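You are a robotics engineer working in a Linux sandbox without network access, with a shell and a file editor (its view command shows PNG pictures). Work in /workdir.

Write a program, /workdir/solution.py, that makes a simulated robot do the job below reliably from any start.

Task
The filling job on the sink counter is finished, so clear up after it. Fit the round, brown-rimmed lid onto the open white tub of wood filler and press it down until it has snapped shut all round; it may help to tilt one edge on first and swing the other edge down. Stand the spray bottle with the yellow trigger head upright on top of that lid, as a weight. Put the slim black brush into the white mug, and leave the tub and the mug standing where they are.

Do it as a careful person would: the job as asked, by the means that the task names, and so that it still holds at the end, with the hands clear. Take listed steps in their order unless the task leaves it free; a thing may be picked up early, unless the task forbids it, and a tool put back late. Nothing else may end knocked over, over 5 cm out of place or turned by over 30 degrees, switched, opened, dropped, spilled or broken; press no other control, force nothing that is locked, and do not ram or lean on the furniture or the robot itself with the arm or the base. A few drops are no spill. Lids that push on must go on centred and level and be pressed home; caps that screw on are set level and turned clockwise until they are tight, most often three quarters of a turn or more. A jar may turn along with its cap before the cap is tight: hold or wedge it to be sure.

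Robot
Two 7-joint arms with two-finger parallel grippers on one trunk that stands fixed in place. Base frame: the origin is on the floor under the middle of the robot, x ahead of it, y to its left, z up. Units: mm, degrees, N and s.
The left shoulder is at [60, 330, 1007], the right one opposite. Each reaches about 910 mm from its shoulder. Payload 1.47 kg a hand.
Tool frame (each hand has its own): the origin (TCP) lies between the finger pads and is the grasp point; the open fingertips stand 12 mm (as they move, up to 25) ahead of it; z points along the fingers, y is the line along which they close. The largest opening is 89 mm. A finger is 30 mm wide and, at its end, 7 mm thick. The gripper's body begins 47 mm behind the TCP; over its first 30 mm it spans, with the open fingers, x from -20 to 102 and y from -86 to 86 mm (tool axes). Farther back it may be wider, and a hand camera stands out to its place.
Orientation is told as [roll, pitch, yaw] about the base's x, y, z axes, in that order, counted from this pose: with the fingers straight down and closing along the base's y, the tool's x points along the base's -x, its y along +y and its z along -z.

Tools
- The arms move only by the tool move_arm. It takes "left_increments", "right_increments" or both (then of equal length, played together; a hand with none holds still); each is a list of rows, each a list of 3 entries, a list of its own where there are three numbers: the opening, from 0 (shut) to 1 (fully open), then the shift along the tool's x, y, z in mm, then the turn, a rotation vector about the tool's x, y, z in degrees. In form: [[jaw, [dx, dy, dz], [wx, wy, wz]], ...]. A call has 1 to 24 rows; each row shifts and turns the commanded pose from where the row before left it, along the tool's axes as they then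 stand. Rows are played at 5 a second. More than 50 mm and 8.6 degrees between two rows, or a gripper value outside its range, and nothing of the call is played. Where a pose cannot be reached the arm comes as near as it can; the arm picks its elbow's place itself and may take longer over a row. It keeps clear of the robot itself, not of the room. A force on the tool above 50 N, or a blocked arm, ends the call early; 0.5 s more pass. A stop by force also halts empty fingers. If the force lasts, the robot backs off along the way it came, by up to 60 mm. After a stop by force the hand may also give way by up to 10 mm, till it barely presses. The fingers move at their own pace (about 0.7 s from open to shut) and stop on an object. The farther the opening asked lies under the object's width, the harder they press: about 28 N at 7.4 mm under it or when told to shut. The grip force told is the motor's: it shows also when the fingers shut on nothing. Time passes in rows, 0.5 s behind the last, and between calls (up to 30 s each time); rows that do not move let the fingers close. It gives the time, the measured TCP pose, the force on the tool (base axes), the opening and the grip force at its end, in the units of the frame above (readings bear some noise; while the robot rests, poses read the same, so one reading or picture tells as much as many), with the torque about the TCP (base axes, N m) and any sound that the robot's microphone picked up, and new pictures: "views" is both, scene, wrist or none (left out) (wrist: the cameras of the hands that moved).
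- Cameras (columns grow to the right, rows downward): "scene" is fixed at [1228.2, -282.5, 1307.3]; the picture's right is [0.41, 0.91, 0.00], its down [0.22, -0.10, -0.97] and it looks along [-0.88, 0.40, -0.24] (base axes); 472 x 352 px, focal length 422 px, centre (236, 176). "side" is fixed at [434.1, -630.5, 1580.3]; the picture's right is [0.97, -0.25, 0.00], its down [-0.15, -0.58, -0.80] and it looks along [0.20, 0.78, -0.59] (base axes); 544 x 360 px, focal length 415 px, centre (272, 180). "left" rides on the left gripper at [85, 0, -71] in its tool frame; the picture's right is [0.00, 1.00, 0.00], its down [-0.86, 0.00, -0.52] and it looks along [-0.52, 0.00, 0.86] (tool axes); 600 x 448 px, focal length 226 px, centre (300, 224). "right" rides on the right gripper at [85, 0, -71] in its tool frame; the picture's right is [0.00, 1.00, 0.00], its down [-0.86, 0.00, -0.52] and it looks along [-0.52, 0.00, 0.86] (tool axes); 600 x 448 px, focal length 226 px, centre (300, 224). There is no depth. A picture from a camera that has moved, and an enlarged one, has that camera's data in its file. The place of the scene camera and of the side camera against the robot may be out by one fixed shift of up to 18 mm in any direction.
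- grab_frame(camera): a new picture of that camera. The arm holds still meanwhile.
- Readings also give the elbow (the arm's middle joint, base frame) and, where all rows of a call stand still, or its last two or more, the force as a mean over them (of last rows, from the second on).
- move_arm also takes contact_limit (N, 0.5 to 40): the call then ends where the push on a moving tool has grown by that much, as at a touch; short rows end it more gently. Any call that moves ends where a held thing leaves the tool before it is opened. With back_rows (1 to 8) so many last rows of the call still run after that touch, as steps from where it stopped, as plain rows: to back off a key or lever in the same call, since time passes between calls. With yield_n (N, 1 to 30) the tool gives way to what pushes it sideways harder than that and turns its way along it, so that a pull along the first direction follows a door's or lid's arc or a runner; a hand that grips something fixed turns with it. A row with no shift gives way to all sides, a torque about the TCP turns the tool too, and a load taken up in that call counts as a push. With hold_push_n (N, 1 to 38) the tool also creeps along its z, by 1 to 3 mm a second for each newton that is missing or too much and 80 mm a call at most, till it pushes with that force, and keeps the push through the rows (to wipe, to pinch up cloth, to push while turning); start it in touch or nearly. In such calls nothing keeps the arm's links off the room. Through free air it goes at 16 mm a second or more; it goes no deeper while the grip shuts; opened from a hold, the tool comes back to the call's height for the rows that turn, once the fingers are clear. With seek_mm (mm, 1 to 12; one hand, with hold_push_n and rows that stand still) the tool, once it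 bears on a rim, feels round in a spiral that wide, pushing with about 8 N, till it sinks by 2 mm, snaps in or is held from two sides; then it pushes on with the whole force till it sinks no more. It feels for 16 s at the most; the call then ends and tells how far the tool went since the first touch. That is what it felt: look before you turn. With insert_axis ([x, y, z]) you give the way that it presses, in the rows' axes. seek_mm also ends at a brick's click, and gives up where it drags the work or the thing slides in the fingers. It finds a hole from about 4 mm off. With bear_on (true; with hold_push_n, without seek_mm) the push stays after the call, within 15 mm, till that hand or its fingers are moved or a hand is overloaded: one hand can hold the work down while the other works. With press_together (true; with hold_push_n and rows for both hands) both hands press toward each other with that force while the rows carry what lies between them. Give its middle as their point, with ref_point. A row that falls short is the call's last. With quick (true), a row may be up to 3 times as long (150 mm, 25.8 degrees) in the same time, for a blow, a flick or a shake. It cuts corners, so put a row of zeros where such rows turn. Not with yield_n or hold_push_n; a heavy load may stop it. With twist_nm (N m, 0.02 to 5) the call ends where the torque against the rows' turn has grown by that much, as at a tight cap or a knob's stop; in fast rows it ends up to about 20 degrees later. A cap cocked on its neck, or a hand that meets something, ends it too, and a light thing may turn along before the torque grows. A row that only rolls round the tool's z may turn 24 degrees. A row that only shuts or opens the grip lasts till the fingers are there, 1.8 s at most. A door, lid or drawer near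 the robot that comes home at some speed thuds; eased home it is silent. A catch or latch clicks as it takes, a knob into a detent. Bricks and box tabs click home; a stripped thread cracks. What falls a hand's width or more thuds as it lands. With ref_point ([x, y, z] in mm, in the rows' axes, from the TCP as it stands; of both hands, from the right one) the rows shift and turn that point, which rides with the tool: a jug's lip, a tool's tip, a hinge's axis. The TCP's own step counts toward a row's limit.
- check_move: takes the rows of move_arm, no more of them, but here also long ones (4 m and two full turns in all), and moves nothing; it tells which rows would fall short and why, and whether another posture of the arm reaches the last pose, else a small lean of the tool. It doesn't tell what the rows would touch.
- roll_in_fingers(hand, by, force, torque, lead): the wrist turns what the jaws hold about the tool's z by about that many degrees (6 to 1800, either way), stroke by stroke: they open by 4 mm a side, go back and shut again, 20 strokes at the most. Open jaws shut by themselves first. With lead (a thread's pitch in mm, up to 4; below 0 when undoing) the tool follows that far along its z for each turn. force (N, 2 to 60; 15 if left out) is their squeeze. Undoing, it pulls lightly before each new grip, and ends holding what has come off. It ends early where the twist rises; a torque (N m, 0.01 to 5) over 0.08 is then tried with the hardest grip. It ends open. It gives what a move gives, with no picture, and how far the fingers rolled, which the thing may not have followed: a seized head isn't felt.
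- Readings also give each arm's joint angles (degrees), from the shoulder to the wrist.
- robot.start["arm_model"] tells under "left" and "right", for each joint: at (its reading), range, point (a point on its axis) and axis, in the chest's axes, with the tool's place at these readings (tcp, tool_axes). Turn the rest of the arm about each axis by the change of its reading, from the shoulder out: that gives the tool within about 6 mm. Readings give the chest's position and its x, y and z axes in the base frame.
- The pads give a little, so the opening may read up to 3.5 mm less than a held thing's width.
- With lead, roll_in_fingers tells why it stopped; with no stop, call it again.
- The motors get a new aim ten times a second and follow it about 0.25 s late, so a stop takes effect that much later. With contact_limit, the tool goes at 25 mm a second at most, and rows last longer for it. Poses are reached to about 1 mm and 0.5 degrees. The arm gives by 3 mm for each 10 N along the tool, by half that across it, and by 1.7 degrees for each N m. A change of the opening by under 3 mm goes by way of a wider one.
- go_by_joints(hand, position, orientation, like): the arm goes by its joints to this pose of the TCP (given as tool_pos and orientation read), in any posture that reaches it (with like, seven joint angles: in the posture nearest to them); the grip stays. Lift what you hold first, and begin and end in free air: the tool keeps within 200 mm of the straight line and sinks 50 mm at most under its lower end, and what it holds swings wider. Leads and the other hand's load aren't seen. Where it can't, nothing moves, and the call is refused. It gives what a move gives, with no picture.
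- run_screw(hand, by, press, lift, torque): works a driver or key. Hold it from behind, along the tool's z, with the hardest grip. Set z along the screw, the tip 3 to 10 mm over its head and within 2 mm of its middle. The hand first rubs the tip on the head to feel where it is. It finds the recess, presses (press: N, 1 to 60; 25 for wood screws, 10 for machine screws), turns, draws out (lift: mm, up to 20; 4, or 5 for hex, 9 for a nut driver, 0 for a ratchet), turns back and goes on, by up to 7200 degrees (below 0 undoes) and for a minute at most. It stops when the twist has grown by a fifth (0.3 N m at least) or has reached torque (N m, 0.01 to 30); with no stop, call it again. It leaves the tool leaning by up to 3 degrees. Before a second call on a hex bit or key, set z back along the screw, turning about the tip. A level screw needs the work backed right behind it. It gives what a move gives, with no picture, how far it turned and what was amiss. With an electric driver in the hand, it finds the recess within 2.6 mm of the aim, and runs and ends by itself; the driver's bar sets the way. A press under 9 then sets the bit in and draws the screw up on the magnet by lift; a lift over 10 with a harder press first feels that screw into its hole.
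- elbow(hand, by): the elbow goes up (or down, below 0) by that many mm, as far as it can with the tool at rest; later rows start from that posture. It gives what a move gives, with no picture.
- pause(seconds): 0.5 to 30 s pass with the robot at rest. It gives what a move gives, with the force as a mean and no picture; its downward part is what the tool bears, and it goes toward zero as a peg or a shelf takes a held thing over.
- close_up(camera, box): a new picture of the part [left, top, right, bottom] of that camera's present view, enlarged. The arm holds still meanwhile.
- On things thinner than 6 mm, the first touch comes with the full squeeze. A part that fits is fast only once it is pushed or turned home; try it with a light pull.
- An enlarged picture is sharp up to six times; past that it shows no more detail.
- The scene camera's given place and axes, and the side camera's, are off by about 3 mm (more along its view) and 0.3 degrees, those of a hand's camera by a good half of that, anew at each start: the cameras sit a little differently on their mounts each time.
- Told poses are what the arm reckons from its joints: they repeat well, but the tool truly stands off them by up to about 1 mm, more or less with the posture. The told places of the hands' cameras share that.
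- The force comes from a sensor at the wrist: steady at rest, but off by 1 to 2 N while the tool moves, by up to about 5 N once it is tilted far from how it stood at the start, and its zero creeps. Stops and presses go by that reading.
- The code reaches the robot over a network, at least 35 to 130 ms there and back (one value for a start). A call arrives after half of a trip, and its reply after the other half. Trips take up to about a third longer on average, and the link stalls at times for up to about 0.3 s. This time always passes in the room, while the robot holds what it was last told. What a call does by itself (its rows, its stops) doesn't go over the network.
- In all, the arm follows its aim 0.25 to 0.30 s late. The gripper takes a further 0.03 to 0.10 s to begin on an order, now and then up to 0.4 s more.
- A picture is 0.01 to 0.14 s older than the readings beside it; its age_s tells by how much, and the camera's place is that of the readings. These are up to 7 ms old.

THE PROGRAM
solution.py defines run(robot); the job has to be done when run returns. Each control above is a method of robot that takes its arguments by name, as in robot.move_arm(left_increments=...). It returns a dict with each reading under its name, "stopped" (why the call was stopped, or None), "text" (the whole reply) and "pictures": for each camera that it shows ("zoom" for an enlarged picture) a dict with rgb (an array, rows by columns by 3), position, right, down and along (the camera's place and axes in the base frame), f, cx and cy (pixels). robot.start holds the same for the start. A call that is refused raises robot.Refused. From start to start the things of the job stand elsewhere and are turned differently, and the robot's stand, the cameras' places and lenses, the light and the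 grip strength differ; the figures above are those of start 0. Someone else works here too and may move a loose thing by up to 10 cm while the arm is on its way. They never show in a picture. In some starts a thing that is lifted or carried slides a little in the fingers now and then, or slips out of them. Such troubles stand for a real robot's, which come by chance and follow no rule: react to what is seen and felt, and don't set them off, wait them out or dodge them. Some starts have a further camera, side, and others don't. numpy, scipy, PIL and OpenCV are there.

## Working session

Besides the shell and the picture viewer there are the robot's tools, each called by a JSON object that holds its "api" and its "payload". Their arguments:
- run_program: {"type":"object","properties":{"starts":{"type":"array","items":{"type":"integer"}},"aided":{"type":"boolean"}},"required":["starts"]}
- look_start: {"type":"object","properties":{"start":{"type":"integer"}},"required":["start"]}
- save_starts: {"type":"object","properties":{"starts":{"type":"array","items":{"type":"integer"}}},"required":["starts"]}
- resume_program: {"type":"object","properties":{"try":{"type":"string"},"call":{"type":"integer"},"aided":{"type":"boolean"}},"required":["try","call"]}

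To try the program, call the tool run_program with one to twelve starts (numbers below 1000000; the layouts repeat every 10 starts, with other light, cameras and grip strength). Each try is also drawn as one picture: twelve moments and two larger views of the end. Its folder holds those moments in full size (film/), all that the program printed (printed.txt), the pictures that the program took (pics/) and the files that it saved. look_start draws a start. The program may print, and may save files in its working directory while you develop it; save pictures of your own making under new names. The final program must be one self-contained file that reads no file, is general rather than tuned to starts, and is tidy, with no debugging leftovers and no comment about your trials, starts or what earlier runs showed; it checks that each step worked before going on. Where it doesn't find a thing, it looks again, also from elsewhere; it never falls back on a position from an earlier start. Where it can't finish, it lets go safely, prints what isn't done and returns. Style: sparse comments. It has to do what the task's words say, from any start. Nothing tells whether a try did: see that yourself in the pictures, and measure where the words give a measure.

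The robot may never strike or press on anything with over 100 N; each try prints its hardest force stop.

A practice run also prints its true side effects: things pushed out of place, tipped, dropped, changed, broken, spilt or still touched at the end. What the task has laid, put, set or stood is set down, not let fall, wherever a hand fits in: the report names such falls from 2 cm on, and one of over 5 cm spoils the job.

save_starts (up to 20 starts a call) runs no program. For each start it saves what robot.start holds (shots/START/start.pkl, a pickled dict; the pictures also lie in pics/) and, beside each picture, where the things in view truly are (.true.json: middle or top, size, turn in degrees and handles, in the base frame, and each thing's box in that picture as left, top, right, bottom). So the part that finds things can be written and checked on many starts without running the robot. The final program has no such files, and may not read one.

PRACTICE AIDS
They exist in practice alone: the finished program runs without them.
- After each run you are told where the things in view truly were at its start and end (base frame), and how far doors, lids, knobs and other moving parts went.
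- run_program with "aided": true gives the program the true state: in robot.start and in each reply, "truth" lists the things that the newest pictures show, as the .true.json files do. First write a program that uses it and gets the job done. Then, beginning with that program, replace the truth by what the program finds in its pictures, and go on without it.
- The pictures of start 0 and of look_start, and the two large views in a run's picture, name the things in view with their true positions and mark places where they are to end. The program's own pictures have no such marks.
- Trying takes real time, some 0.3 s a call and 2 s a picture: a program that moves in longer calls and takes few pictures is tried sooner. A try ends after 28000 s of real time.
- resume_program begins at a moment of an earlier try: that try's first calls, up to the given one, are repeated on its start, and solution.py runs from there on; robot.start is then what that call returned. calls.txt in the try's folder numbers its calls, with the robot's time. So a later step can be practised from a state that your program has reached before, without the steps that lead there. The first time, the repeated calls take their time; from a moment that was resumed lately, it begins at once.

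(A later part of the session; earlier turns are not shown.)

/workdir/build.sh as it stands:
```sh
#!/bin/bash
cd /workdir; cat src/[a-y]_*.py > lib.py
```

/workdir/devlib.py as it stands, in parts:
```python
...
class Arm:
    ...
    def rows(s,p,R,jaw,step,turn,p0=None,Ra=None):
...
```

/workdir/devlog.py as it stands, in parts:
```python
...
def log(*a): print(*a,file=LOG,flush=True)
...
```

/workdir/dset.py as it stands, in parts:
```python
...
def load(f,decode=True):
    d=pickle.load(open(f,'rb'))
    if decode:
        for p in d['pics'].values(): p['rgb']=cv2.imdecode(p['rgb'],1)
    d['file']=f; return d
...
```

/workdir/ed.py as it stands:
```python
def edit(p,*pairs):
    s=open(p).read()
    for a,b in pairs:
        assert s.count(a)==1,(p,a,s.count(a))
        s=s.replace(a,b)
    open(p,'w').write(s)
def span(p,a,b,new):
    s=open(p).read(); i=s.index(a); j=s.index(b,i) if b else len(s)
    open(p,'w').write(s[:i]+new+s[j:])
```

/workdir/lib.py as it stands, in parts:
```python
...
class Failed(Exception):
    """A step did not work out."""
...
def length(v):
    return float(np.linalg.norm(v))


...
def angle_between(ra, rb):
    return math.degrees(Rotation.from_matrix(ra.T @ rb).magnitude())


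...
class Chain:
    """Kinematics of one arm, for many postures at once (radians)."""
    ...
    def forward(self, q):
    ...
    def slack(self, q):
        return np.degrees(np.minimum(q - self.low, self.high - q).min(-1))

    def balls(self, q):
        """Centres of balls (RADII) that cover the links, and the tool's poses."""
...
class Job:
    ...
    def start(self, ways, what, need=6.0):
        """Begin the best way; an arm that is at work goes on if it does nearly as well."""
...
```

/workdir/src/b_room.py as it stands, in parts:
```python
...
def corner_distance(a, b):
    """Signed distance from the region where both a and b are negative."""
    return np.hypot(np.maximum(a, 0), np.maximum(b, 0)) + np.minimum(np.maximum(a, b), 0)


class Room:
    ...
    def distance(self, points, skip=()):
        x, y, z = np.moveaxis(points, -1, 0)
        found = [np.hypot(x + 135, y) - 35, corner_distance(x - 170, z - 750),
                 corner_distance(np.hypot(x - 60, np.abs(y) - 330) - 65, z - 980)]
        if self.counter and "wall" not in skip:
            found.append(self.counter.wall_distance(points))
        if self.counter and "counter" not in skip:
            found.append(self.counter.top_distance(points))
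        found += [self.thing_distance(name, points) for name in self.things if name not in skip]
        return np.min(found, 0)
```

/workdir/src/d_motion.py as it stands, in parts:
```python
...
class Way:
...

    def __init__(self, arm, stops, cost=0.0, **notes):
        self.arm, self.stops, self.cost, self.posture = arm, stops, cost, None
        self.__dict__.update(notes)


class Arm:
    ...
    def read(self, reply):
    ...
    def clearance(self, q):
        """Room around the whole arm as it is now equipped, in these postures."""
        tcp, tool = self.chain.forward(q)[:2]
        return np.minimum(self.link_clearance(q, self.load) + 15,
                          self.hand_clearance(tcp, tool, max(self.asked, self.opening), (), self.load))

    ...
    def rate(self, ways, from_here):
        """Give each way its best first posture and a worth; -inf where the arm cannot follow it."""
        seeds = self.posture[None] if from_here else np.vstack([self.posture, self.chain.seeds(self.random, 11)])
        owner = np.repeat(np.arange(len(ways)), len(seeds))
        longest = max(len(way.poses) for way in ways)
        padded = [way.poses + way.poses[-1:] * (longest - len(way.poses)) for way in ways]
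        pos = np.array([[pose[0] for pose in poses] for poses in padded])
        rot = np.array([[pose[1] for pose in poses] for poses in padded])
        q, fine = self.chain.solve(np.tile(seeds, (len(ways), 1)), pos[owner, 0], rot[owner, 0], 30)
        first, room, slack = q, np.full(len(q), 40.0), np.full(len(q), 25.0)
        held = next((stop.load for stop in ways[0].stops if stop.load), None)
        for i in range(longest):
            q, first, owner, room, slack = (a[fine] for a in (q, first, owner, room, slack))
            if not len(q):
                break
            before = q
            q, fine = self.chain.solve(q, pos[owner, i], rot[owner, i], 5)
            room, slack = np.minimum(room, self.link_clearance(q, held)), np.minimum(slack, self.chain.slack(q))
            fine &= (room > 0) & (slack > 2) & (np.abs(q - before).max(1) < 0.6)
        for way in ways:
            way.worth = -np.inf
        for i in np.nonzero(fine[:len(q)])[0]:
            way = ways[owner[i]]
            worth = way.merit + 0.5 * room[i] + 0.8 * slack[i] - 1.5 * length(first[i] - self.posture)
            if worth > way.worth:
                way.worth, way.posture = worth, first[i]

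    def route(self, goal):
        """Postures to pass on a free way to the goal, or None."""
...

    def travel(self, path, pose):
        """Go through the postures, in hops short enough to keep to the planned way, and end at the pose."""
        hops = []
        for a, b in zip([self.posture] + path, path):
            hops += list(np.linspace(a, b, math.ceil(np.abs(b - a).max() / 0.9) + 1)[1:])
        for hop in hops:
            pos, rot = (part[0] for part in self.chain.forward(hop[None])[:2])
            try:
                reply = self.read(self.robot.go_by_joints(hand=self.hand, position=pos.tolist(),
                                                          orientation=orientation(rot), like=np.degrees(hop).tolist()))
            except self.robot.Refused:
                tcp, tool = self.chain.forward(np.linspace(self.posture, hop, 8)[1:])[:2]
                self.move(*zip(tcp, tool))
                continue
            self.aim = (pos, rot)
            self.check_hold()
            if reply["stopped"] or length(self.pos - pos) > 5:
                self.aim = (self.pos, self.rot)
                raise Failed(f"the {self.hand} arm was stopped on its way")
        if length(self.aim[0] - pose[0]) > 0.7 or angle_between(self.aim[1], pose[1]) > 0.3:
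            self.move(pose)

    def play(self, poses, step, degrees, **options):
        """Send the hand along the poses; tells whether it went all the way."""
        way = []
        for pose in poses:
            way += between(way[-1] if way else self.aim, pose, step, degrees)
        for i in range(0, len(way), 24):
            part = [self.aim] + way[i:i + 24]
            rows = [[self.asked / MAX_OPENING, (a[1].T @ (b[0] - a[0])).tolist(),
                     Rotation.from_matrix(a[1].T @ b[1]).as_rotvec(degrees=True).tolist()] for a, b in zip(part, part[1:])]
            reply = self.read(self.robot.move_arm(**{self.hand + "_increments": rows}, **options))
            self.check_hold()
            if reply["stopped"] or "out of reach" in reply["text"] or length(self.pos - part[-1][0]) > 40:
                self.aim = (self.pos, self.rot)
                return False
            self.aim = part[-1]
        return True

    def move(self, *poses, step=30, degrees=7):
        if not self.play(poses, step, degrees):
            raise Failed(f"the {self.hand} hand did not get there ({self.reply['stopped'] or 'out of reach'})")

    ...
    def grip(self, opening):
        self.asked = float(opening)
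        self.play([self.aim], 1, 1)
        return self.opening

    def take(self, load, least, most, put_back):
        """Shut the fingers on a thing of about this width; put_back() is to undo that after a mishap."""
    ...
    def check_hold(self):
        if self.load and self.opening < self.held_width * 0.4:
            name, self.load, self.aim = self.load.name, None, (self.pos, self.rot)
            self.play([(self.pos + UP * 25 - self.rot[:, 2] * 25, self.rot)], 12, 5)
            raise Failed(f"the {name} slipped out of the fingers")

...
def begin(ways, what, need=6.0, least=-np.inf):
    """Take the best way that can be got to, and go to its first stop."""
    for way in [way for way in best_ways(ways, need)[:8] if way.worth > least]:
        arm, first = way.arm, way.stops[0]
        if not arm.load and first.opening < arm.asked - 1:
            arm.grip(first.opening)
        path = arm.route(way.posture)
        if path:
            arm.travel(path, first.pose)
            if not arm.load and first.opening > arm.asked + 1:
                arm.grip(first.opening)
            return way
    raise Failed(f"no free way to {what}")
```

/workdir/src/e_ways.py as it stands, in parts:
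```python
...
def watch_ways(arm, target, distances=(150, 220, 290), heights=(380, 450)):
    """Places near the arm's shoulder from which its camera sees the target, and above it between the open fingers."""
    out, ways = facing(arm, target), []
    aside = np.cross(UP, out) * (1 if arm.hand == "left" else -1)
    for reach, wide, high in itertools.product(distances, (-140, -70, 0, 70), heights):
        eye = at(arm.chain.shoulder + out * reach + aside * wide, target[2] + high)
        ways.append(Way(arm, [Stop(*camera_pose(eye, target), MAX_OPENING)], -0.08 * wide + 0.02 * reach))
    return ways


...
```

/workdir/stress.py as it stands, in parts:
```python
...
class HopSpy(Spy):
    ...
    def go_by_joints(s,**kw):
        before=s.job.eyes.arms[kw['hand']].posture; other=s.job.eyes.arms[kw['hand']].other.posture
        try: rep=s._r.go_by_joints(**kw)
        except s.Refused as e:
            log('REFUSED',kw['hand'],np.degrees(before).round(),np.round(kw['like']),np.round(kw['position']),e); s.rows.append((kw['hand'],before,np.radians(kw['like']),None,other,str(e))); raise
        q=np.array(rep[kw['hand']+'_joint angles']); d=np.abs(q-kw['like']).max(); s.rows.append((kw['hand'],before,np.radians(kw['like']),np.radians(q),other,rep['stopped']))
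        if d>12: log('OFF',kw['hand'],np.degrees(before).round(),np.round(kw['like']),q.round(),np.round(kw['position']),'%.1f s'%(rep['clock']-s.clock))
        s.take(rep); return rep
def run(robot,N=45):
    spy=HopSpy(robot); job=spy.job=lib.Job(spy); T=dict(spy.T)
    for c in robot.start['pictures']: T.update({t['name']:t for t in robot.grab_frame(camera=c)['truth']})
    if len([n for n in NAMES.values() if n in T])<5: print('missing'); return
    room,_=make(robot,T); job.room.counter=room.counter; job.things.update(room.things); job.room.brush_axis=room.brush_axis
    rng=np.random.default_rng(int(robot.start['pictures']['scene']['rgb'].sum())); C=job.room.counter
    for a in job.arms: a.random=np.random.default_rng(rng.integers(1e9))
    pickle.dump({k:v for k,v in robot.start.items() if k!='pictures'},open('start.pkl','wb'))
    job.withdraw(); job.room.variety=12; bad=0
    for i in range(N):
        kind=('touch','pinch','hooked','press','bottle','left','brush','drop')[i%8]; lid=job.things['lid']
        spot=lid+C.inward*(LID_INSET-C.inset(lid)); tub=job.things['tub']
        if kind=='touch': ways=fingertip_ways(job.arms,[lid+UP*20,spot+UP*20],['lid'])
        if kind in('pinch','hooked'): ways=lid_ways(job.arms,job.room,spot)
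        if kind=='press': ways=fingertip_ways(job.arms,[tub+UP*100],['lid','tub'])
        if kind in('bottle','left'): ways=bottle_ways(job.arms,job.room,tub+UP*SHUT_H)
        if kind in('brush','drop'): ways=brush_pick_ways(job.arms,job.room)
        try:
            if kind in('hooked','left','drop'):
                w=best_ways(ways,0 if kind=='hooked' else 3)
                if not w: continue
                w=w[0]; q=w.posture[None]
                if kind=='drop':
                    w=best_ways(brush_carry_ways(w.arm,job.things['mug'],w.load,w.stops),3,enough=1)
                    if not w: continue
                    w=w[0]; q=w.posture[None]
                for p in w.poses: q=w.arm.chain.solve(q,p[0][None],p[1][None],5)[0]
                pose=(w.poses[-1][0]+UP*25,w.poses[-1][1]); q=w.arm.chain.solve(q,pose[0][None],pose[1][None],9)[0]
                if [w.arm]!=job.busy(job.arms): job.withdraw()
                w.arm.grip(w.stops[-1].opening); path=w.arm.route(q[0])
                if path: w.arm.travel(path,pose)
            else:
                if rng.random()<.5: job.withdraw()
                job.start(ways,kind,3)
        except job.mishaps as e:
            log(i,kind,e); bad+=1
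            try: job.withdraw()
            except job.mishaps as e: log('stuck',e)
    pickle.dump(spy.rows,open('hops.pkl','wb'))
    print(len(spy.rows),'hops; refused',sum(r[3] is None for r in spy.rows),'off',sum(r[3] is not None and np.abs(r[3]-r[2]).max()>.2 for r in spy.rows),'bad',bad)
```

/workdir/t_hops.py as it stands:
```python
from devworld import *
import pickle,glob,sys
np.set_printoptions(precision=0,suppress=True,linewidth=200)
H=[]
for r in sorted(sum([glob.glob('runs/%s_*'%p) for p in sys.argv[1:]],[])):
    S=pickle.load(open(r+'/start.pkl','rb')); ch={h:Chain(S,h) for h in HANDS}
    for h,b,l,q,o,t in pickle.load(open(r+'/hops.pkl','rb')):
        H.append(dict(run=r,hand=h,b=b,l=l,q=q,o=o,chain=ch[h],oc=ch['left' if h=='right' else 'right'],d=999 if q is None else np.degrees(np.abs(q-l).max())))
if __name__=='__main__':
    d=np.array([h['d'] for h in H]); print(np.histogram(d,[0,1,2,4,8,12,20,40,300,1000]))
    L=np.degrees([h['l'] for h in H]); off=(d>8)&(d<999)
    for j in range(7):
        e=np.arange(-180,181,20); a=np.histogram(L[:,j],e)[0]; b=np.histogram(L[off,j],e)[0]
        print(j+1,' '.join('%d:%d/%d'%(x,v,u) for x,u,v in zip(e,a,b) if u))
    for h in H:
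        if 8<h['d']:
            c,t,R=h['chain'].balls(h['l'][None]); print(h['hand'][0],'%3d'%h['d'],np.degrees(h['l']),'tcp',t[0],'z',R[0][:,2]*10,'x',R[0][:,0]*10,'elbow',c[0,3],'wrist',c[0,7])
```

```bash
cd /workdir; cat > t_hops4.py <<'E'
from t_hops import *
def full(c,q):
    B,tcp,tool=c.balls(q)
    return np.concatenate([B,tcp[:,None]+np.array([[0,0,-115],[0,0,-65],[0,0,0],[92,0,-78]])@tool.transpose(0,2,1)],1)
Ro=np.concatenate([Chain.RADII,[70,75,50,32]]); rows=[]
for h in H:
    q=np.linspace(h['b'],h['l'],10); B=full(h['chain'],q); O=full(h['oc'],h['o'][None])[0]
    g=np.linalg.norm(B[:,:,None]-O[None,None],axis=3)-Ro[:,None]-Ro
    mast=(np.hypot(B[...,0]+102,B[...,1])-Ro)[:,3:]
    k=np.unravel_index(g.argmin(),g.shape); ke=np.unravel_index(g[-1].argmin(),g.shape[1:])
    if g.min()<75 or h['d']==999 or mast.min()<90: rows.append((g[-1].min(),'%s %3d end %3.0f %s path %3.0f %s mast %.0f'%(h['hand'][0],h['d'],g[-1].min(),list(map(int,ke)),g.min(),list(map(int,k)),mast.min()),B[-1,7],np.degrees(h['o'][:4])))
for r in sorted(rows,key=lambda r:r[0]): print(*r[1:])
E
python t_hops4.py 066
```

```text
l 999 end  28 [10, 2] path  28 [9, 10, 2] mast 178 [ 121. -146. 1206.] [-49. -27.  14.  64.]
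l 999 end  30 [14, 1] path  30 [9, 14, 1] mast 46 [   6.  -29. 1171.] [-49. -27.  14.  64.]
l 999 end  30 [14, 0] path  30 [9, 14, 0] mast 93 [  28.  -91. 1092.] [-47. -16.  32.  55.]
l 999 end  34 [14, 0] path  34 [9, 14, 0] mast 63 [   8.  -67. 1107.] [-23. -31.  14.  88.]
l 999 end  37 [7, 2] path  37 [9, 7, 2] mast 122 [  76.  -59. 1079.] [-78. -42.  27.  83.]
l   1 end  40 [10, 3] path  40 [9, 10, 3] mast 178 [ 146.   -3. 1248.] [-78. -42.  27.  83.]
l 999 end  41 [7, 2] path  41 [9, 7, 2] mast 114 [  72.  -47. 1089.] [-78. -42.  27.  83.]
l   0 end  41 [10, 13] path  41 [9, 10, 13] mast 221 [ 315.  -48. 1288.] [-78. -42.  27.  83.]
l 999 end  42 [14, 1] path  42 [9, 14, 1] mast 84 [  38.  -55. 1157.] [-49. -27.  14.  64.]
l 999 end  44 [14, 0] path  41 [7, 14, 0] mast 49 [   5.  -43. 1090.] [-24. -41.   6.  94.]
l   2 end  45 [10, 13] path  44 [8, 10, 13] mast 256 [ 346.  -41. 1271.] [-71. -40.  26.  83.]
l   1 end  45 [14, 0] path  45 [9, 14, 0] mast 84 [  29.  -73. 1047.] [ 79. -48. -11.  96.]
l 999 end  46 [14, 0] path  46 [9, 14, 0] mast 130 [  82.  -67. 1036.] [-78. -42.  27.  83.]
l   4 end  46 [14, 1] path  40 [6, 14, 0] mast 26 [ -26.  -52. 1158.] [-24. -41.   6.  94.]
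l   2 end  49 [10, 2] path  49 [9, 10, 2] mast 113 [  63.  -71. 1194.] [-33. -34.  17.  88.]
l   0 end  49 [7, 13] path  47 [7, 7, 13] mast 244 [ 370. -108. 1250.] [ 79. -48. -11.  96.]
l 999 end  50 [10, 2] path  42 [5, 10, 1] mast 58 [   5.  -61. 1177.] [-24. -41.   6.  94.]
l   1 end  51 [14, 0] path  51 [9, 14, 0] mast 66 [  23.  -43. 1143.] [124. -56. -23.  82.]
l  31 end  53 [12, 13] path  47 [7, 12, 13] mast 207 [ 288.   15. 1301.] [-37. -34.  18.  88.]
l 999 end  54 [10, 1] path  44 [4, 10, 0] mast 156 [  94. -105. 1100.] [-24. -41.   6.  94.]
l   2 end  54 [14, 0] path  54 [9, 14, 0] mast 38 [   1.  -19. 1032.] [-11. -31.   8.  89.]
l 999 end  54 [10, 0] path  54 [9, 10, 0] mast 46 [  94. -125. 1008.] [-51. -28.  15.  65.]
l   1 end  54 [10, 0] path  51 [8, 10, 0] mast 100 [  94. -125. 1008.] [ 88. -49. -13.  95.]
l 999 end  54 [10, 0] path  52 [2, 14, 0] mast 70 [  94. -126. 1009.] [-24. -41.   6.  94.]
l 999 end  54 [10, 0] path  37 [1, 14, 0] mast 63 [  94. -123. 1007.] [-23. -31.  14.  88.]
l   4 end  55 [10, 13] path  55 [9, 10, 13] mast 214 [ 330.    3. 1349.] [ 88. -49. -13.  95.]
l   0 end  55 [11, 13] path  32 [3, 10, 0] mast 156 [ 129. -132. 1238.] [ 79. -48. -11.  96.]
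l   1 end  56 [14, 0] path  56 [9, 14, 0] mast 70 [  25.  -48. 1087.] [-24. -41.   6.  94.]
r  11 end  57 [7, 13] path  57 [9, 7, 13] mast 122 [ 428.   30. 1280.] [-27. -35.  18.  89.]
l   6 end  57 [11, 13] path  57 [9, 11, 13] mast 144 [ 285.   29. 1234.] [ 79. -48. -11.  96.]
l   1 end  58 [14, 0] path  35 [5, 14, 0] mast 66 [  83. -112. 1008.] [124. -56. -23.  82.]
l   2 end  58 [14, 0] path  42 [7, 10, 0] mast 66 [  81. -120. 1014.] [-50. -15.  33.  54.]
l   0 end  59 [12, 13] path  54 [7, 12, 13] mast 226 [ 221.   60. 1359.] [-62. -17.  37.  53.]
l   3 end  59 [10, 1] path  59 [9, 10, 1] mast 139 [  87.  -80. 1171.] [-33. -34.  17.  88.]
l   6 end  61 [11, 13] path  61 [9, 11, 13] mast 261 [ 335.   12. 1284.] [-71. -40.  26.  83.]
l   1 end  62 [10, 0] path  42 [4, 10, 0] mast 147 [  85. -111. 1127.] [ 88. -49. -13.  95.]
l   1 end  63 [10, 0] path  54 [7, 10, 0] mast 139 [  99. -112. 1003.] [-33. -34.  17.  88.]
l 999 end  63 [10, 0] path  46 [6, 10, 0] mast 146 [  98. -119. 1010.] [-16. -27.   4.  68.]
l 999 end  63 [10, 0] path  58 [5, 14, 0] mast 35 [  98. -122. 1012.] [-37. -34.  18.  88.]
l   1 end  63 [10, 0] path  45 [0, 14, 0] mast 84 [  98. -120. 1011.] [ 79. -48. -11.  96.]
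l   1 end  63 [12, 13] path  51 [6, 12, 13] mast 210 [ 204.  108. 1353.] [ 88. -49. -13.  95.]
l   1 end  63 [14, 0] path  58 [7, 14, 0] mast 84 [ 100.  -81. 1015.] [-78. -42.  27.  83.]
l   1 end  63 [14, 0] path  47 [6, 14, 0] mast 68 [ 102.  -78. 1012.] [-62. -17.  37.  53.]
l   0 end  63 [14, 0] path  45 [6, 14, 0] mast 61 [ 101.  -80. 1014.] [-71. -40.  26.  83.]
l   1 end  63 [14, 1] path  63 [9, 14, 1] mast 61 [  27.   41. 1084.] [-71. -40.  26.  83.]
l   2 end  65 [10, 12] path  65 [9, 10, 12] mast 182 [ 238.  -55. 1303.] [-37. -34.  18.  88.]
l   2 end  66 [14, 1] path  50 [4, 14, 0] mast 100 [  64.   -9. 1115.] [-62. -17.  37.  53.]
l   3 end  67 [10, 13] path  59 [7, 10, 13] mast 275 [ 322.  -17. 1300.] [-71. -40.  26.  83.]
r   2 end  67 [7, 13] path  67 [9, 7, 13] mast 114 [ 353.   38. 1371.] [-23. -44.   7.  95.]
l   1 end  67 [11, 13] path  67 [9, 11, 13] mast 233 [ 278.   24. 1281.] [ 88. -49. -13.  95.]
l   2 end  67 [12, 13] path  53 [6, 11, 13] mast 183 [ 141.  -93. 1259.] [-37. -34.  18.  88.]
l   3 end  68 [10, 1] path  68 [9, 10, 1] mast 128 [ 101. -106. 1174.] [-16. -27.   4.  68.]
l   0 end  68 [7, 3] path  41 [5, 10, 1] mast 145 [ 204.  -96. 1154.] [-78. -42.  27.  83.]
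r   0 end  69 [11, 13] path  69 [9, 11, 13] mast 108 [ 277.    4. 1324.] [-40. -29.  11.  68.]
l   0 end  70 [11, 13] path  51 [3, 11, 13] mast 189 [ 312.   37. 1278.] [ 79. -48. -11.  96.]
l   0 end  71 [12, 13] path  68 [6, 11, 13] mast 282 [ 318.   72. 1364.] [-37. -34.  18.  88.]
l   0 end  71 [7, 13] path  53 [6, 7, 13] mast 164 [ 304. -161. 1172.] [ 79. -48. -11.  96.]
l   3 end  73 [10, 12] path  70 [0, 12, 13] mast 282 [ 369.    8. 1343.] [-37. -34.  18.  88.]
l   0 end  73 [10, 13] path  73 [9, 10, 13] mast 285 [ 401.  -32. 1228.] [-11. -31.   8.  89.]
l   2 end  74 [10, 12] path  53 [4, 10, 12] mast 241 [ 316.    9. 1348.] [-37. -34.  18.  88.]
l   1 end  75 [11, 13] path  75 [9, 11, 13] mast 171 [ 220. -114. 1262.] [-50. -15.  33.  54.]
r   1 end  75 [10, 13] path  75 [9, 10, 13] mast 68 [ 311.  -14. 1263.] [ 90. -50. -11.  97.]
l   2 end  77 [14, 0] path  49 [3, 14, 0] mast 109 [  62.  -62. 1162.] [124. -56. -23.  82.]
l   0 end  78 [7, 3] path  49 [5, 10, 1] mast 152 [ 214.  -96. 1196.] [-71. -40.  26.  83.]
l   0 end  78 [14, 0] path  64 [2, 10, 13] mast 100 [  51.  -66. 1139.] [ 88. -49. -13.  95.]
l   3 end  83 [11, 13] path  69 [5, 12, 13] mast 223 [ 357.   29. 1283.] [-37. -34.  18.  88.]
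l   0 end  87 [10, 13] path  66 [3, 10, 13] mast 298 [ 464.  -31. 1264.] [-11. -31.   8.  89.]
r  10 end  88 [10, 13] path  88 [9, 10, 13] mast 70 [ 231.  -58. 1252.] [ -7. -48.   5.  99.]
l   1 end  90 [14, 0] path  90 [9, 14, 0] mast 47 [  11.   -3. 1054.] [-51. -28.  15.  65.]
l   3 end  90 [14, 1] path  90 [9, 14, 1] mast 35 [  -2.   17. 1146.] [-37. -34.  18.  88.]
l   1 end  90 [11, 13] path  39 [3, 10, 0] mast 165 [ 226. -146. 1196.] [-37. -34.  18.  88.]
l   4 end  92 [14, 13] path  74 [0, 10, 12] mast 283 [ 368.   90. 1395.] [-37. -34.  18.  88.]
l   7 end  92 [14, 1] path  39 [1, 10, 3] mast 85 [  46.   31. 1044.] [-78. -42.  27.  83.]
l   0 end  96 [14, 0] path  51 [2, 14, 0] mast 38 [ 113.  -81. 1012.] [-11. -31.   8.  89.]
l   1 end  97 [7, 3] path  26 [2, 10, 0] mast 166 [ 216. -153. 1252.] [-51. -28.  15.  65.]
r   5 end  97 [4, 2] path  97 [8, 4, 2] mast 43 [ 353.  -46. 1141.] [-93. -32.  30.  56.]
r   6 end  97 [14, 13] path -33 [7, 12, 13] mast 49 [ 313.  -82. 1230.] [-93. -32.  30.  56.]
l   1 end  99 [10, 13] path  49 [0, 7, 13] mast 279 [ 417.  -37. 1326.] [ 79. -48. -11.  96.]
l   7 end 102 [12, 13] path  42 [0, 10, 13] mast 280 [ 373.   57. 1420.] [-78. -42.  27.  83.]
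l   5 end 103 [11, 12] path  56 [2, 11, 13] mast 260 [ 266.   30. 1398.] [-71. -40.  26.  83.]
l   0 end 105 [10, 12] path  47 [0, 10, 1] mast 196 [ 202.  -15. 1397.] [-49. -27.  14.  64.]
l   0 end 110 [10, 13] path  71 [5, 10, 13] mast 242 [ 307.  -11. 1354.] [-51. -28.  15.  65.]
l   1 end 111 [10, 1] path  45 [3, 10, 0] mast 72 [ 216. -112. 1186.] [-50. -15.  33.  54.]
l   0 end 112 [14, 0] path 112 [9, 14, 0] mast 68 [  30.   61. 1080.] [-62. -17.  37.  53.]
l   1 end 112 [10, 13] path  56 [0, 10, 1] mast 149 [ 290.   -9. 1304.] [-47. -16.  32.  55.]
l   1 end 112 [11, 13] path  45 [0, 10, 13] mast 283 [ 380.   48. 1361.] [-71. -40.  26.  83.]
l   0 end 113 [11, 12] path  47 [3, 11, 13] mast 183 [ 273.   30. 1469.] [-50. -15.  33.  54.]
l   1 end 116 [10, 13] path  71 [0, 11, 13] mast 256 [ 358.   30. 1281.] [ 79. -48. -11.  96.]
r  11 end 118 [6, 13] path  68 [0, 7, 13] mast 144 [ 428.   30. 1280.] [-23. -44.   7.  95.]
l   2 end 119 [7, 13] path  46 [0, 14, 1] mast 26 [ 259.  -54. 1244.] [-24. -41.   6.  94.]
l   0 end 122 [11, 0] path  54 [5, 13, 13] mast 25 [ 106. -100.  875.] [ -8. -41.   2.  95.]
l   0 end 129 [10, 13] path  43 [0, 14, 0] mast 97 [ 233.  -50. 1218.] [-23. -31.  14.  88.]
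l   0 end 132 [7, 13] path  61 [0, 10, 0] mast 146 [ 222.  -67. 1158.] [ 88. -49. -13.  95.]
l   0 end 132 [13, 12] path  59 [0, 12, 13] mast 159 [ 111.  149. 1404.] [-62. -17.  37.  53.]
r 171 end 134 [11, 12] path 134 [9, 11, 12] mast 81 [ 231. -102. 1407.] [-93. -32.  30.  56.]
l 999 end 142 [10, 13] path  54 [2, 10, 1] mast 104 [ 240.  -55. 1245.] [-47. -16.  32.  55.]
l 132 end 146 [12, 0] path 133 [0, 12, 13] mast 47 [ 27. -24. 960.] [ -8. -41.   2.  95.]
l   2 end 147 [11, 13] path  48 [0, 10, 2] mast 114 [ 329.  -10. 1177.] [-33. -34.  17.  88.]
l   6 end 148 [10, 13] path  62 [0, 10, 1] mast 146 [ 262.   11. 1312.] [-16. -27.   4.  68.]
r   1 end 148 [6, 13] path 148 [9, 6, 13] mast 85 [ 390.  -89. 1302.] [-27. -35.  18.  89.]
l   3 end 150 [10, 1] path  33 [3, 10, 1] mast 88 [ 271. -154. 1173.] [-49. -27.  14.  64.]
r  11 end 152 [10, 13] path 152 [9, 10, 13] mast 69 [ 216. -114. 1217.] [ -7. -48.   5.  99.]
r   1 end 155 [7, 12] path  58 [1, 7, 13] mast 143 [ 328.  -99. 1455.] [-27. -35.  18.  89.]
l   4 end 159 [7, 3] path  67 [0, 10, 13] mast 241 [ 210.   47. 1214.] [-71. -40.  26.  83.]
r 166 end 163 [14, 13] path   7 [5, 14, 13] mast 124 [ 294.  -34. 1056.] [  2. -43.   1.  97.]
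l   0 end 163 [10, 12] path  56 [2, 14, 13] mast 207 [ 256.   96. 1355.] [-33. -34.  17.  88.]
l   0 end 165 [10, 13] path  74 [0, 10, 12] mast 292 [ 457.   42. 1301.] [-37. -34.  18.  88.]
r   1 end 169 [4, 13] path 160 [7, 4, 13] mast 86 [ 324. -299. 1257.] [ -7. -48.   5.  99.]
r  14 end 175 [4, 13] path 175 [9, 4, 13] mast 87 [ 280. -289. 1319.] [ -7. -48.   5.  99.]
r   2 end 177 [5, 13] path  75 [0, 10, 13] mast 70 [ 423.  -79. 1261.] [ 90. -50. -11.  97.]
l 999 end 178 [11, 13] path  55 [0, 10, 1] mast 148 [ 292.  -45. 1181.] [-47. -16.  32.  55.]
r   0 end 181 [5, 13] path  88 [0, 10, 13] mast 71 [ 321. -132. 1161.] [ -7. -48.   5.  99.]
r   2 end 181 [6, 13] path 181 [9, 6, 13] mast 85 [ 376.  -81. 1318.] [-23. -44.   7.  95.]
r  63 end 182 [4, 13] path 182 [9, 4, 13] mast 50 [ 174. -326. 1300.] [ -7. -48.   5.  99.]
l   3 end 188 [11, 13] path 119 [2, 7, 0] mast 46 [ 273.  -50. 1079.] [ -8. -41.   2.  95.]
l   3 end 192 [11, 13] path  65 [0, 14, 1] mast 101 [ 314.  -12. 1186.] [-62. -17.  37.  53.]
l   4 end 198 [7, 13] path  55 [0, 10, 13] mast 292 [ 508.    7. 1282.] [ 88. -49. -13.  95.]
r   0 end 204 [10, 13] path  69 [0, 11, 13] mast 164 [ 319.  -75. 1270.] [-40. -29.  11.  68.]
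l  28 end 206 [4, 3] path  53 [0, 12, 13] mast 94 [ 300.   63. 1058.] [-37. -34.  18.  88.]
r  65 end 209 [14, 13] path 193 [0, 12, 13] mast 87 [ 378.  -63. 1054.] [  4. -43.  -2.  97.]
r   1 end 214 [4, 13] path 213 [8, 4, 13] mast 75 [ 286. -389. 1168.] [ -7. -48.   5.  99.]
r   9 end 224 [4, 3] path 223 [8, 4, 3] mast 67 [ 361. -133. 1298.] [-29. -29.  10.  68.]
r  25 end 224 [5, 13] path 152 [0, 10, 13] mast 42 [ 241. -255. 1269.] [ -7. -48.   5.  99.]
r   4 end 228 [3, 2] path 226 [2, 3, 2] mast 73 [ 297. -222. 1292.] [-29. -29.  10.  68.]
r   2 end 232 [3, 3] path 232 [9, 3, 3] mast 85 [ 350. -199. 1231.] [-27. -35.  18.  89.]
r   1 end 240 [3, 3] path 236 [0, 3, 3] mast 86 [ 334. -215. 1272.] [-27. -35.  18.  89.]
r   0 end 244 [3, 3] path 244 [9, 3, 3] mast 86 [ 350. -199. 1231.] [-23. -44.   7.  95.]
r 999 end 259 [10, 12] path 259 [9, 10, 12] mast 186 [ 329. -148. 1432.] [-40. -29.  11.  68.]
r  32 end 260 [5, 13] path 186 [0, 7, 13] mast 85 [ 246. -284. 1264.] [ -7. -48.   5.  99.]
r   2 end 272 [4, 13] path 225 [0, 7, 13] mast 77 [ 227. -311. 1225.] [ -7. -48.   5.  99.]
r 999 end 326 [4, 13] path 325 [6, 4, 13] mast 205 [ 227. -378. 1522.] [ -7. -48.   5.  99.]
```

```bash
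cd /workdir; cat > t_hops5.py <<'E'
from t_hops import *
import itertools
def full(c,q):
    B,tcp,tool=c.balls(q)
    return np.concatenate([B,tcp[:,None]+np.array([[0,0,-115],[0,0,-65],[0,0,0],[92,0,-78]])@tool.transpose(0,2,1)],1)
Ro=np.concatenate([Chain.RADII,[70,75,50,32]]); D=[]
for h in H:
    if h['hand']!='left' or 12<h['d']<999: continue
    q=np.linspace(h['b'],h['l'],10); B=full(h['chain'],q); O=full(h['oc'],h['o'][None])[0]; ax=h['oc'].forward(h['o'][None])[3][0]
    g=np.linalg.norm(B[:,:,None]-O[None,None,:4],axis=3)-Ro[:,None]-Ro[:4]
    if g.min()<90: D.append((B,O,ax,h['d']==999))
y=np.array([d[3] for d in D]); print(len(D),y.sum()); res=[]
for a0,a1,a2,cam in itertools.product(range(-90,91,30),range(-90,91,30),range(-60,61,30),(-20,0,20)):
    R=Ro.copy(); R[14]+=cam
    g=np.array([(np.linalg.norm(B[:,:,None]-(O[:4]+np.array([a0,a1,a2,0])[:,None]*ax[1])[None,None],axis=3)-R[:,None]-Ro[:4]).min() for B,O,ax,_ in D])
    res.append(((g[y][:,None]<g[~y]).mean(),a0,a1,a2,cam,np.sort(g[y])[-5:],np.sort(g[~y])[:8]))
res.sort(key=lambda r:-r[0])
for r in res[:8]+[r for r in res if r[1:5]==(0,0,0,0)]: print('%.3f'%r[0],*r[1:])
E
python t_hops5.py 066
```

```text
71 18
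0.884 60 60 60 20 [-16. -15. -14. -13.   8.] [-29. -29. -27. -26. -21. -21. -20. -20.]
0.881 60 60 -60 20 [-16. -15. -14. -13.   8.] [-29. -29. -27. -26. -21. -21. -20. -20.]
0.881 60 60 -30 20 [-16. -15. -14. -13.   8.] [-29. -29. -27. -26. -21. -21. -20. -20.]
0.881 60 60 0 20 [-16. -15. -14. -13.   8.] [-29. -29. -27. -26. -21. -21. -20. -20.]
0.881 60 60 30 20 [-16. -15. -14. -13.   8.] [-29. -29. -27. -26. -21. -21. -20. -20.]
0.877 90 90 -60 20 [-40. -39. -38. -36. -15.] [-59. -56. -50. -49. -48. -46. -45. -44.]
0.877 90 90 -30 20 [-40. -39. -38. -36. -15.] [-59. -56. -50. -49. -48. -46. -45. -44.]
0.877 90 90 0 20 [-40. -39. -38. -36. -15.] [-59. -56. -50. -49. -48. -46. -45. -44.]
0.745 0 0 0 0 [52. 54. 54. 55. 58.] [26. 32. 33. 35. 39. 39. 40. 40.]
```

```bash
cd /workdir; python - <<'E'
from ed import *
p='src/d_motion.py'
span(p,"    def travel(self, path, pose):","    def play(self",'''    def hops(self, path):
        """Postures along the path, so close that the robot goes straight between them; it does not if a link sinks far."""
        for a, b in zip([self.posture] + path, path):
            tcp, _, joints, _ = self.chain.forward(np.linspace(a, b, 13))
            sinking = np.minimum(np.diff(tcp[:, 2]), 0)[:, None] - np.diff(joints[:, 3:, 2], axis=0)
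            yield from np.linspace(a, b, math.ceil(max(np.abs(b - a).max() / 0.9, 12 * sinking.max() / 48)) + 1)[1:]

    def hop(self, posture):
        """Go straight to a posture nearby; tells whether the arm has taken it."""
        tcp, tool = self.chain.forward(np.linspace(self.posture, posture, 8)[1:])[:2]
        try:
            reply = self.read(self.robot.go_by_joints(hand=self.hand, position=tcp[-1].tolist(),
                                                      orientation=orientation(tool[-1]), like=np.degrees(posture).tolist()))
        except self.robot.Refused:
            self.move(*zip(tcp, tool))  # rows may come nearer to the other arm
        else:
            self.aim = (tcp[-1], tool[-1])
            self.check_hold()
            if reply["stopped"] or length(self.pos - tcp[-1]) > 5:
                self.aim = (self.pos, self.rot)
                raise Failed(f"the {self.hand} arm was stopped on its way")
        return np.abs(self.posture - posture).max() < 0.35

    def travel(self, goal, pose):
        """Go to the pose in the posture goal, planning anew if the arm strays; tells whether a free way leads there."""
        path = self.route(goal)
        if not path:
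            return False
        for attempt in itertools.count():
            if all(self.hop(posture) for posture in self.hops(path)):
                break
            path = attempt < 2 and self.route(goal)
            if not path:
                raise Failed(f"the {self.hand} arm strays from its way")
        if length(self.aim[0] - pose[0]) > 0.7 or angle_between(self.aim[1], pose[1]) > 0.3:
            self.move(pose)
        return True

''')
edit(p,("""        path = arm.route(way.posture)
        if path:
            arm.travel(path, first.pose)
""","""        if arm.travel(way.posture, first.pose):
"""),
("""        for i in np.nonzero(fine[:len(q)])[0]:
            way = ways[owner[i]]
            worth = way.merit + 0.5 * room[i] + 0.8 * slack[i] - 1.5 * length(first[i] - self.posture)
""","""        for i in np.nonzero(fine[:len(q)])[0]:
            way, elbow = ways[owner[i]], self.chain.forward(first[i:i + 1])[2][0, 3]
            inward = max(0, abs(self.chain.shoulder[1]) - abs(elbow[1]) - way.elbow_in)
            worth = way.merit + 0.5 * room[i] + 0.8 * slack[i] - 1.5 * length(first[i] - self.posture) - 0.05 * inward
"""))
edit('src/b_room.py',("""        found = [np.hypot(x + 135, y) - 35, corner_distance(x - 170, z - 750),
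                 corner_distance(np.hypot(x - 60, np.abs(y) - 330) - 65, z - 980)]
""","""        mast, base = np.hypot(x + 115, y) - 40, corner_distance(x - 170, z - 750)
        head = corner_distance(np.hypot(x + 85, np.maximum(np.abs(y) - 60, 0)) - 70, np.abs(z - 1545) - 65)
        found = [mast, base, head, corner_distance(np.hypot(x - 60, np.abs(y) - 330) - 65, z - 980)]
"""))
E
grep -n "def span" -A8 ed.py; grep -n "travel\|\.route(" src/*.py; python - <<'E'
import pickle,sys
sys.path.insert(0,'/workdir')
from devworld import *
c=Chain(pickle.load(open('/workdir/runs/061_start93/start.pkl','rb')),'left')
B,t,R=c.balls(np.radians([[122.2,-26.5,-7.3,81.1,-62.0,122.6,-90.7]])); print(B[0].round(), t+R[0]@[92,0,-78])
E
```

```text
7:def span(p,a,b,new):
8-    s=open(p).read(); i=s.index(a); j=s.index(b,i) if b else len(s)
9-    open(p,'w').write(s[:i]+new+s[j:])
src/d_motion.py:199:    def travel(self, goal, pose):
src/d_motion.py:201:        path = self.route(goal)
src/d_motion.py:207:            path = attempt < 2 and self.route(goal)
src/d_motion.py:303:        if arm.travel(way.posture, first.pose):
[[  60.  330. 1007.]
 [  88.  374. 1112.]
 [ 112.  413. 1204.]
 [ 111.  398. 1292.]
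 [ 111.  385. 1395.]
 [  81.  316. 1448.]
 [  51.  246. 1502.]
 [  22.  179. 1553.]
 [  80.   98. 1524.]
 [  55.  102. 1547.]
 [  26.  106. 1574.]] [[  88.5   65.8 1394. ]]
```

```bash
cd /workdir; python - <<'E'
from ed import *
p='src/d_motion.py'
edit(p,("""            way, elbow = ways[owner[i]], self.chain.forward(first[i:i + 1])[2][0, 3]
            inward = max(0, abs(self.chain.shoulder[1]) - abs(elbow[1]) - way.elbow_in)
            worth = way.merit + 0.5 * room[i] + 0.8 * slack[i] - 1.5 * length(first[i] - self.posture) - 0.05 * inward
""","""            way = ways[owner[i]]
            worth = way.merit + 0.5 * room[i] + 0.8 * slack[i] - 1.5 * length(first[i] - self.posture)
            if way.elbow_out:
                worth -= 0.08 * max(0, abs(self.chain.shoulder[1]) - abs(self.chain.forward(first[i:i + 1])[2][0, 3, 1]))
"""),
("""    def __init__(self, arm, stops, cost=0.0, **notes):
""","""    elbow_out = False  # whether the elbow should leave the middle to the other arm

    def __init__(self, arm, stops, cost=0.0, **notes):
"""))
edit('src/e_ways.py',("-0.08 * wide + 0.02 * reach))","-0.08 * wide + 0.02 * reach, elbow_out=True))"))
edit('src/b_room.py',("0)) - 70, np.abs(z - 1545) - 65)","0)) - 80, np.abs(z - 1545) - 70)"))
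edit('stress.py',("""w.arm.grip(w.stops[-1].opening); path=w.arm.route(q[0])
                if path: w.arm.travel(path,pose)""","""w.arm.grip(w.stops[-1].opening)
                if w.arm.clearance(q)[0]>8: w.arm.travel(q[0],pose)"""),
("log(i,kind,e); bad+=1","log(i,kind,e,[l for a in job.arms for l in a.reply['text'].split('\\n') if 'out of reach' in l]); bad+=1"),
("    for i in range(N):\n","""    seen={}
    for i in range(N):
        if i%2==0:
            for t in robot.grab_frame(camera='side')['truth'] if False else []: pass
"""),
("        s.take(rep); return rep","        s.take(rep); return rep"))
s=open('stress.py').read()
s=s.replace("""    seen={}
    for i in range(N):
        if i%2==0:
            for t in robot.grab_frame(camera='side')['truth'] if False else []: pass
""","    for i in range(N):\n")
s=s.replace("        try:\n            if kind in('hooked'","        log('step',i,kind,'%.0fs'%spy.clock)\n        try:\n            if kind in('hooked'")
open('stress.py','w').write(s)
E
./build.sh; cp stress.py solution.py
```

```text
(no output)
```

{"api": "run_program", "payload": {"starts": [93,98,95,94], "aided": true}}

```text
start 93: the program ran to its end; ended at 675 s after 381 calls; force stops 0; side effects: none; picture: runs/070_start93/film.png
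truly, at the start (base frame, mm): wood filler tub middle [624.0, -172.0, 990.0], turned 120.0 degrees; spray bottle of green cleaner middle [572.0, 175.0, 1064.0], turned -45.0 degrees; lid middle [490.0, -245.0, 950.0], turned -45.0 degrees; black detail brush middle [549.0, 35.0, 949.0], turned -92.0 degrees; enamel mug middle [740.0, -36.0, 985.0], turned 87.0 degrees; spray trigger middle [552.0, 195.0, 1196.0], turned to -0.0 degrees (shut 0.0, open 18.0); spray head middle [567.0, 180.0, 1100.0], turned -45.0 degrees
truly, at the end (base frame, mm): wood filler tub middle [624.0, -172.0, 990.0], turned 120.0 degrees; spray bottle of green cleaner middle [572.0, 175.0, 1064.0], turned -45.0 degrees; lid middle [490.0, -245.0, 950.0], turned -45.0 degrees; black detail brush middle [549.0, 35.0, 949.0], turned -92.0 degrees; enamel mug middle [740.0, -36.0, 985.0], turned 87.0 degrees; spray trigger middle [552.0, 195.0, 1196.0], turned to -0.0 degrees (shut 0.0, open 18.0); spray head middle [567.0, 180.0, 1100.0], turned -45.0 degrees
truly, parts that move: spray trigger turns from 0 (shut) to 18 (open) degrees: -0 at the start, -0 to -0 on the way, -0 at the end; swing spout turns from -35 (shut) to 70 (open) degrees: 0 at the start, 0 to 0 on the way, 0 at the end; hot tap turns from 0 (shut) to 85 (open) degrees: 0 at the start, 0 to 0 on the way, 0 at the end
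303 hops; refused 6 off 2 bad 3

start 98: the program ran to its end; ended at 597 s after 344 calls; force stops 0; side effects: none; picture: runs/070_start98/film.png
truly, at the start (base frame, mm): wood filler tub middle [628.0, -175.0, 990.0], turned -45.0 degrees; spray bottle of green cleaner middle [590.0, 138.0, 1064.0], turned -45.0 degrees; lid middle [508.0, -281.0, 950.0], turned -45.0 degrees; black detail brush middle [563.0, -109.0, 949.0], turned 43.0 degrees; enamel mug middle [695.0, -45.0, 985.0], turned -45.0 degrees; spray trigger middle [570.0, 158.0, 1196.0], turned to -0.0 degrees (shut 0.0, open 18.0); spray head middle [585.0, 143.0, 1100.0], turned -45.0 degrees
truly, at the end (base frame, mm): wood filler tub middle [628.0, -175.0, 990.0], turned -45.0 degrees; spray bottle of green cleaner middle [590.0, 138.0, 1064.0], turned -45.0 degrees; lid middle [508.0, -281.0, 950.0], turned -45.0 degrees; black detail brush middle [563.0, -109.0, 949.0], turned 43.0 degrees; enamel mug middle [695.0, -45.0, 985.0], turned -45.0 degrees; spray trigger middle [570.0, 158.0, 1196.0], turned to -0.0 degrees (shut 0.0, open 18.0); spray head middle [585.0, 143.0, 1100.0], turned -45.0 degrees
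truly, parts that move: spray trigger turns from 0 (shut) to 18 (open) degrees: -0 at the start, -0 to -0 on the way, -0 at the end; swing spout turns from -35 (shut) to 70 (open) degrees: 0 at the start, 0 to 0 on the way, 0 at the end; hot tap turns from 0 (shut) to 85 (open) degrees: 0 at the start, 0 to 0 on the way, 0 at the end; cold tap turns from 0 (shut) to 85 (open) degrees: 0 at the start, 0 to 0 on the way, 0 at the end
268 hops; refused 4 off 4 bad 2

start 95: the program ran to its end; ended at 598 s after 328 calls; force stops 0; side effects: none; picture: runs/070_start95/film.png
truly, at the start (base frame, mm): wood filler tub middle [662.0, -139.0, 990.0], turned -45.0 degrees; spray bottle of green cleaner middle [624.0, 175.0, 1064.0], turned -45.0 degrees; lid middle [542.0, -245.0, 950.0], turned -45.0 degrees; black detail brush middle [548.0, 50.0, 949.0], turned -175.0 degrees; enamel mug middle [768.0, -23.0, 985.0], turned 89.0 degrees; spray trigger middle [604.0, 195.0, 1196.0], turned to -0.0 degrees (shut 0.0, open 18.0); spray head middle [619.0, 180.0, 1100.0], turned -45.0 degrees
truly, at the end (base frame, mm): wood filler tub middle [662.0, -139.0, 990.0], turned -45.0 degrees; spray bottle of green cleaner middle [624.0, 175.0, 1064.0], turned -45.0 degrees; lid middle [542.0, -245.0, 950.0], turned -45.0 degrees; black detail brush middle [548.0, 50.0, 949.0], turned -175.0 degrees; enamel mug middle [768.0, -23.0, 985.0], turned 89.0 degrees; spray trigger middle [604.0, 195.0, 1196.0], turned to -0.0 degrees (shut 0.0, open 18.0); spray head middle [619.0, 180.0, 1100.0], turned -45.0 degrees
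truly, parts that move: spray trigger turns from 0 (shut) to 18 (open) degrees: -0 at the start, -0 to -0 on the way, -0 at the end; swing spout turns from -35 (shut) to 70 (open) degrees: 0 at the start, 0 to 0 on the way, 0 at the end; hot tap turns from 0 (shut) to 85 (open) degrees: 0 at the start, 0 to 0 on the way, 0 at the end; cold tap turns from 0 (shut) to 85 (open) degrees: 0 at the start, 0 to 0 on the way, 0 at the end
258 hops; refused 1 off 2 bad 0

start 94: the program ran to its end; ended at 415 s after 227 calls; force stops 0; side effects: none; picture: runs/070_start94/film.png
truly, at the start (base frame, mm): wood filler tub middle [420.0, -569.0, 990.0], turned -90.0 degrees; spray bottle of green cleaner middle [615.0, -320.0, 1064.0], turned -90.0 degrees; lid middle [260.0, -559.0, 950.0], turned -90.0 degrees; black detail brush middle [438.0, -374.0, 949.0], turned 101.0 degrees; enamel mug middle [560.0, -524.0, 985.0], turned -90.0 degrees; spray head middle [615.0, -313.0, 1100.0], turned -90.0 degrees; spray trigger middle [615.0, -291.0, 1196.0], turned to -0.0 degrees (shut 0.0, open 18.0)
truly, at the end (base frame, mm): wood filler tub middle [420.0, -569.0, 990.0], turned -90.0 degrees; spray bottle of green cleaner middle [615.0, -320.0, 1064.0], turned -90.0 degrees; lid middle [260.0, -559.0, 950.0], turned -90.0 degrees; black detail brush middle [438.0, -374.0, 949.0], turned 101.0 degrees; enamel mug middle [560.0, -524.0, 985.0], turned -90.0 degrees; spray head middle [615.0, -313.0, 1100.0], turned -90.0 degrees; spray trigger middle [615.0, -291.0, 1196.0], turned to -0.0 degrees (shut 0.0, open 18.0)
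truly, parts that move: spray trigger turns from 0 (shut) to 18 (open) degrees: -0 at the start, -0 to -0 on the way, -0 at the end; swing spout turns from -35 (shut) to 70 (open) degrees: 0 at the start, 0 to 0 on the way, 0 at the end; hot tap turns from 0 (shut) to 85 (open) degrees: 0 at the start, 0 to 0 on the way, 0 at the end; cold tap turns from 0 (shut) to 85 (open) degrees: 0 at the start, 0 to 0 on the way, 0 at the end
174 hops; refused 0 off 10 bad 7
```

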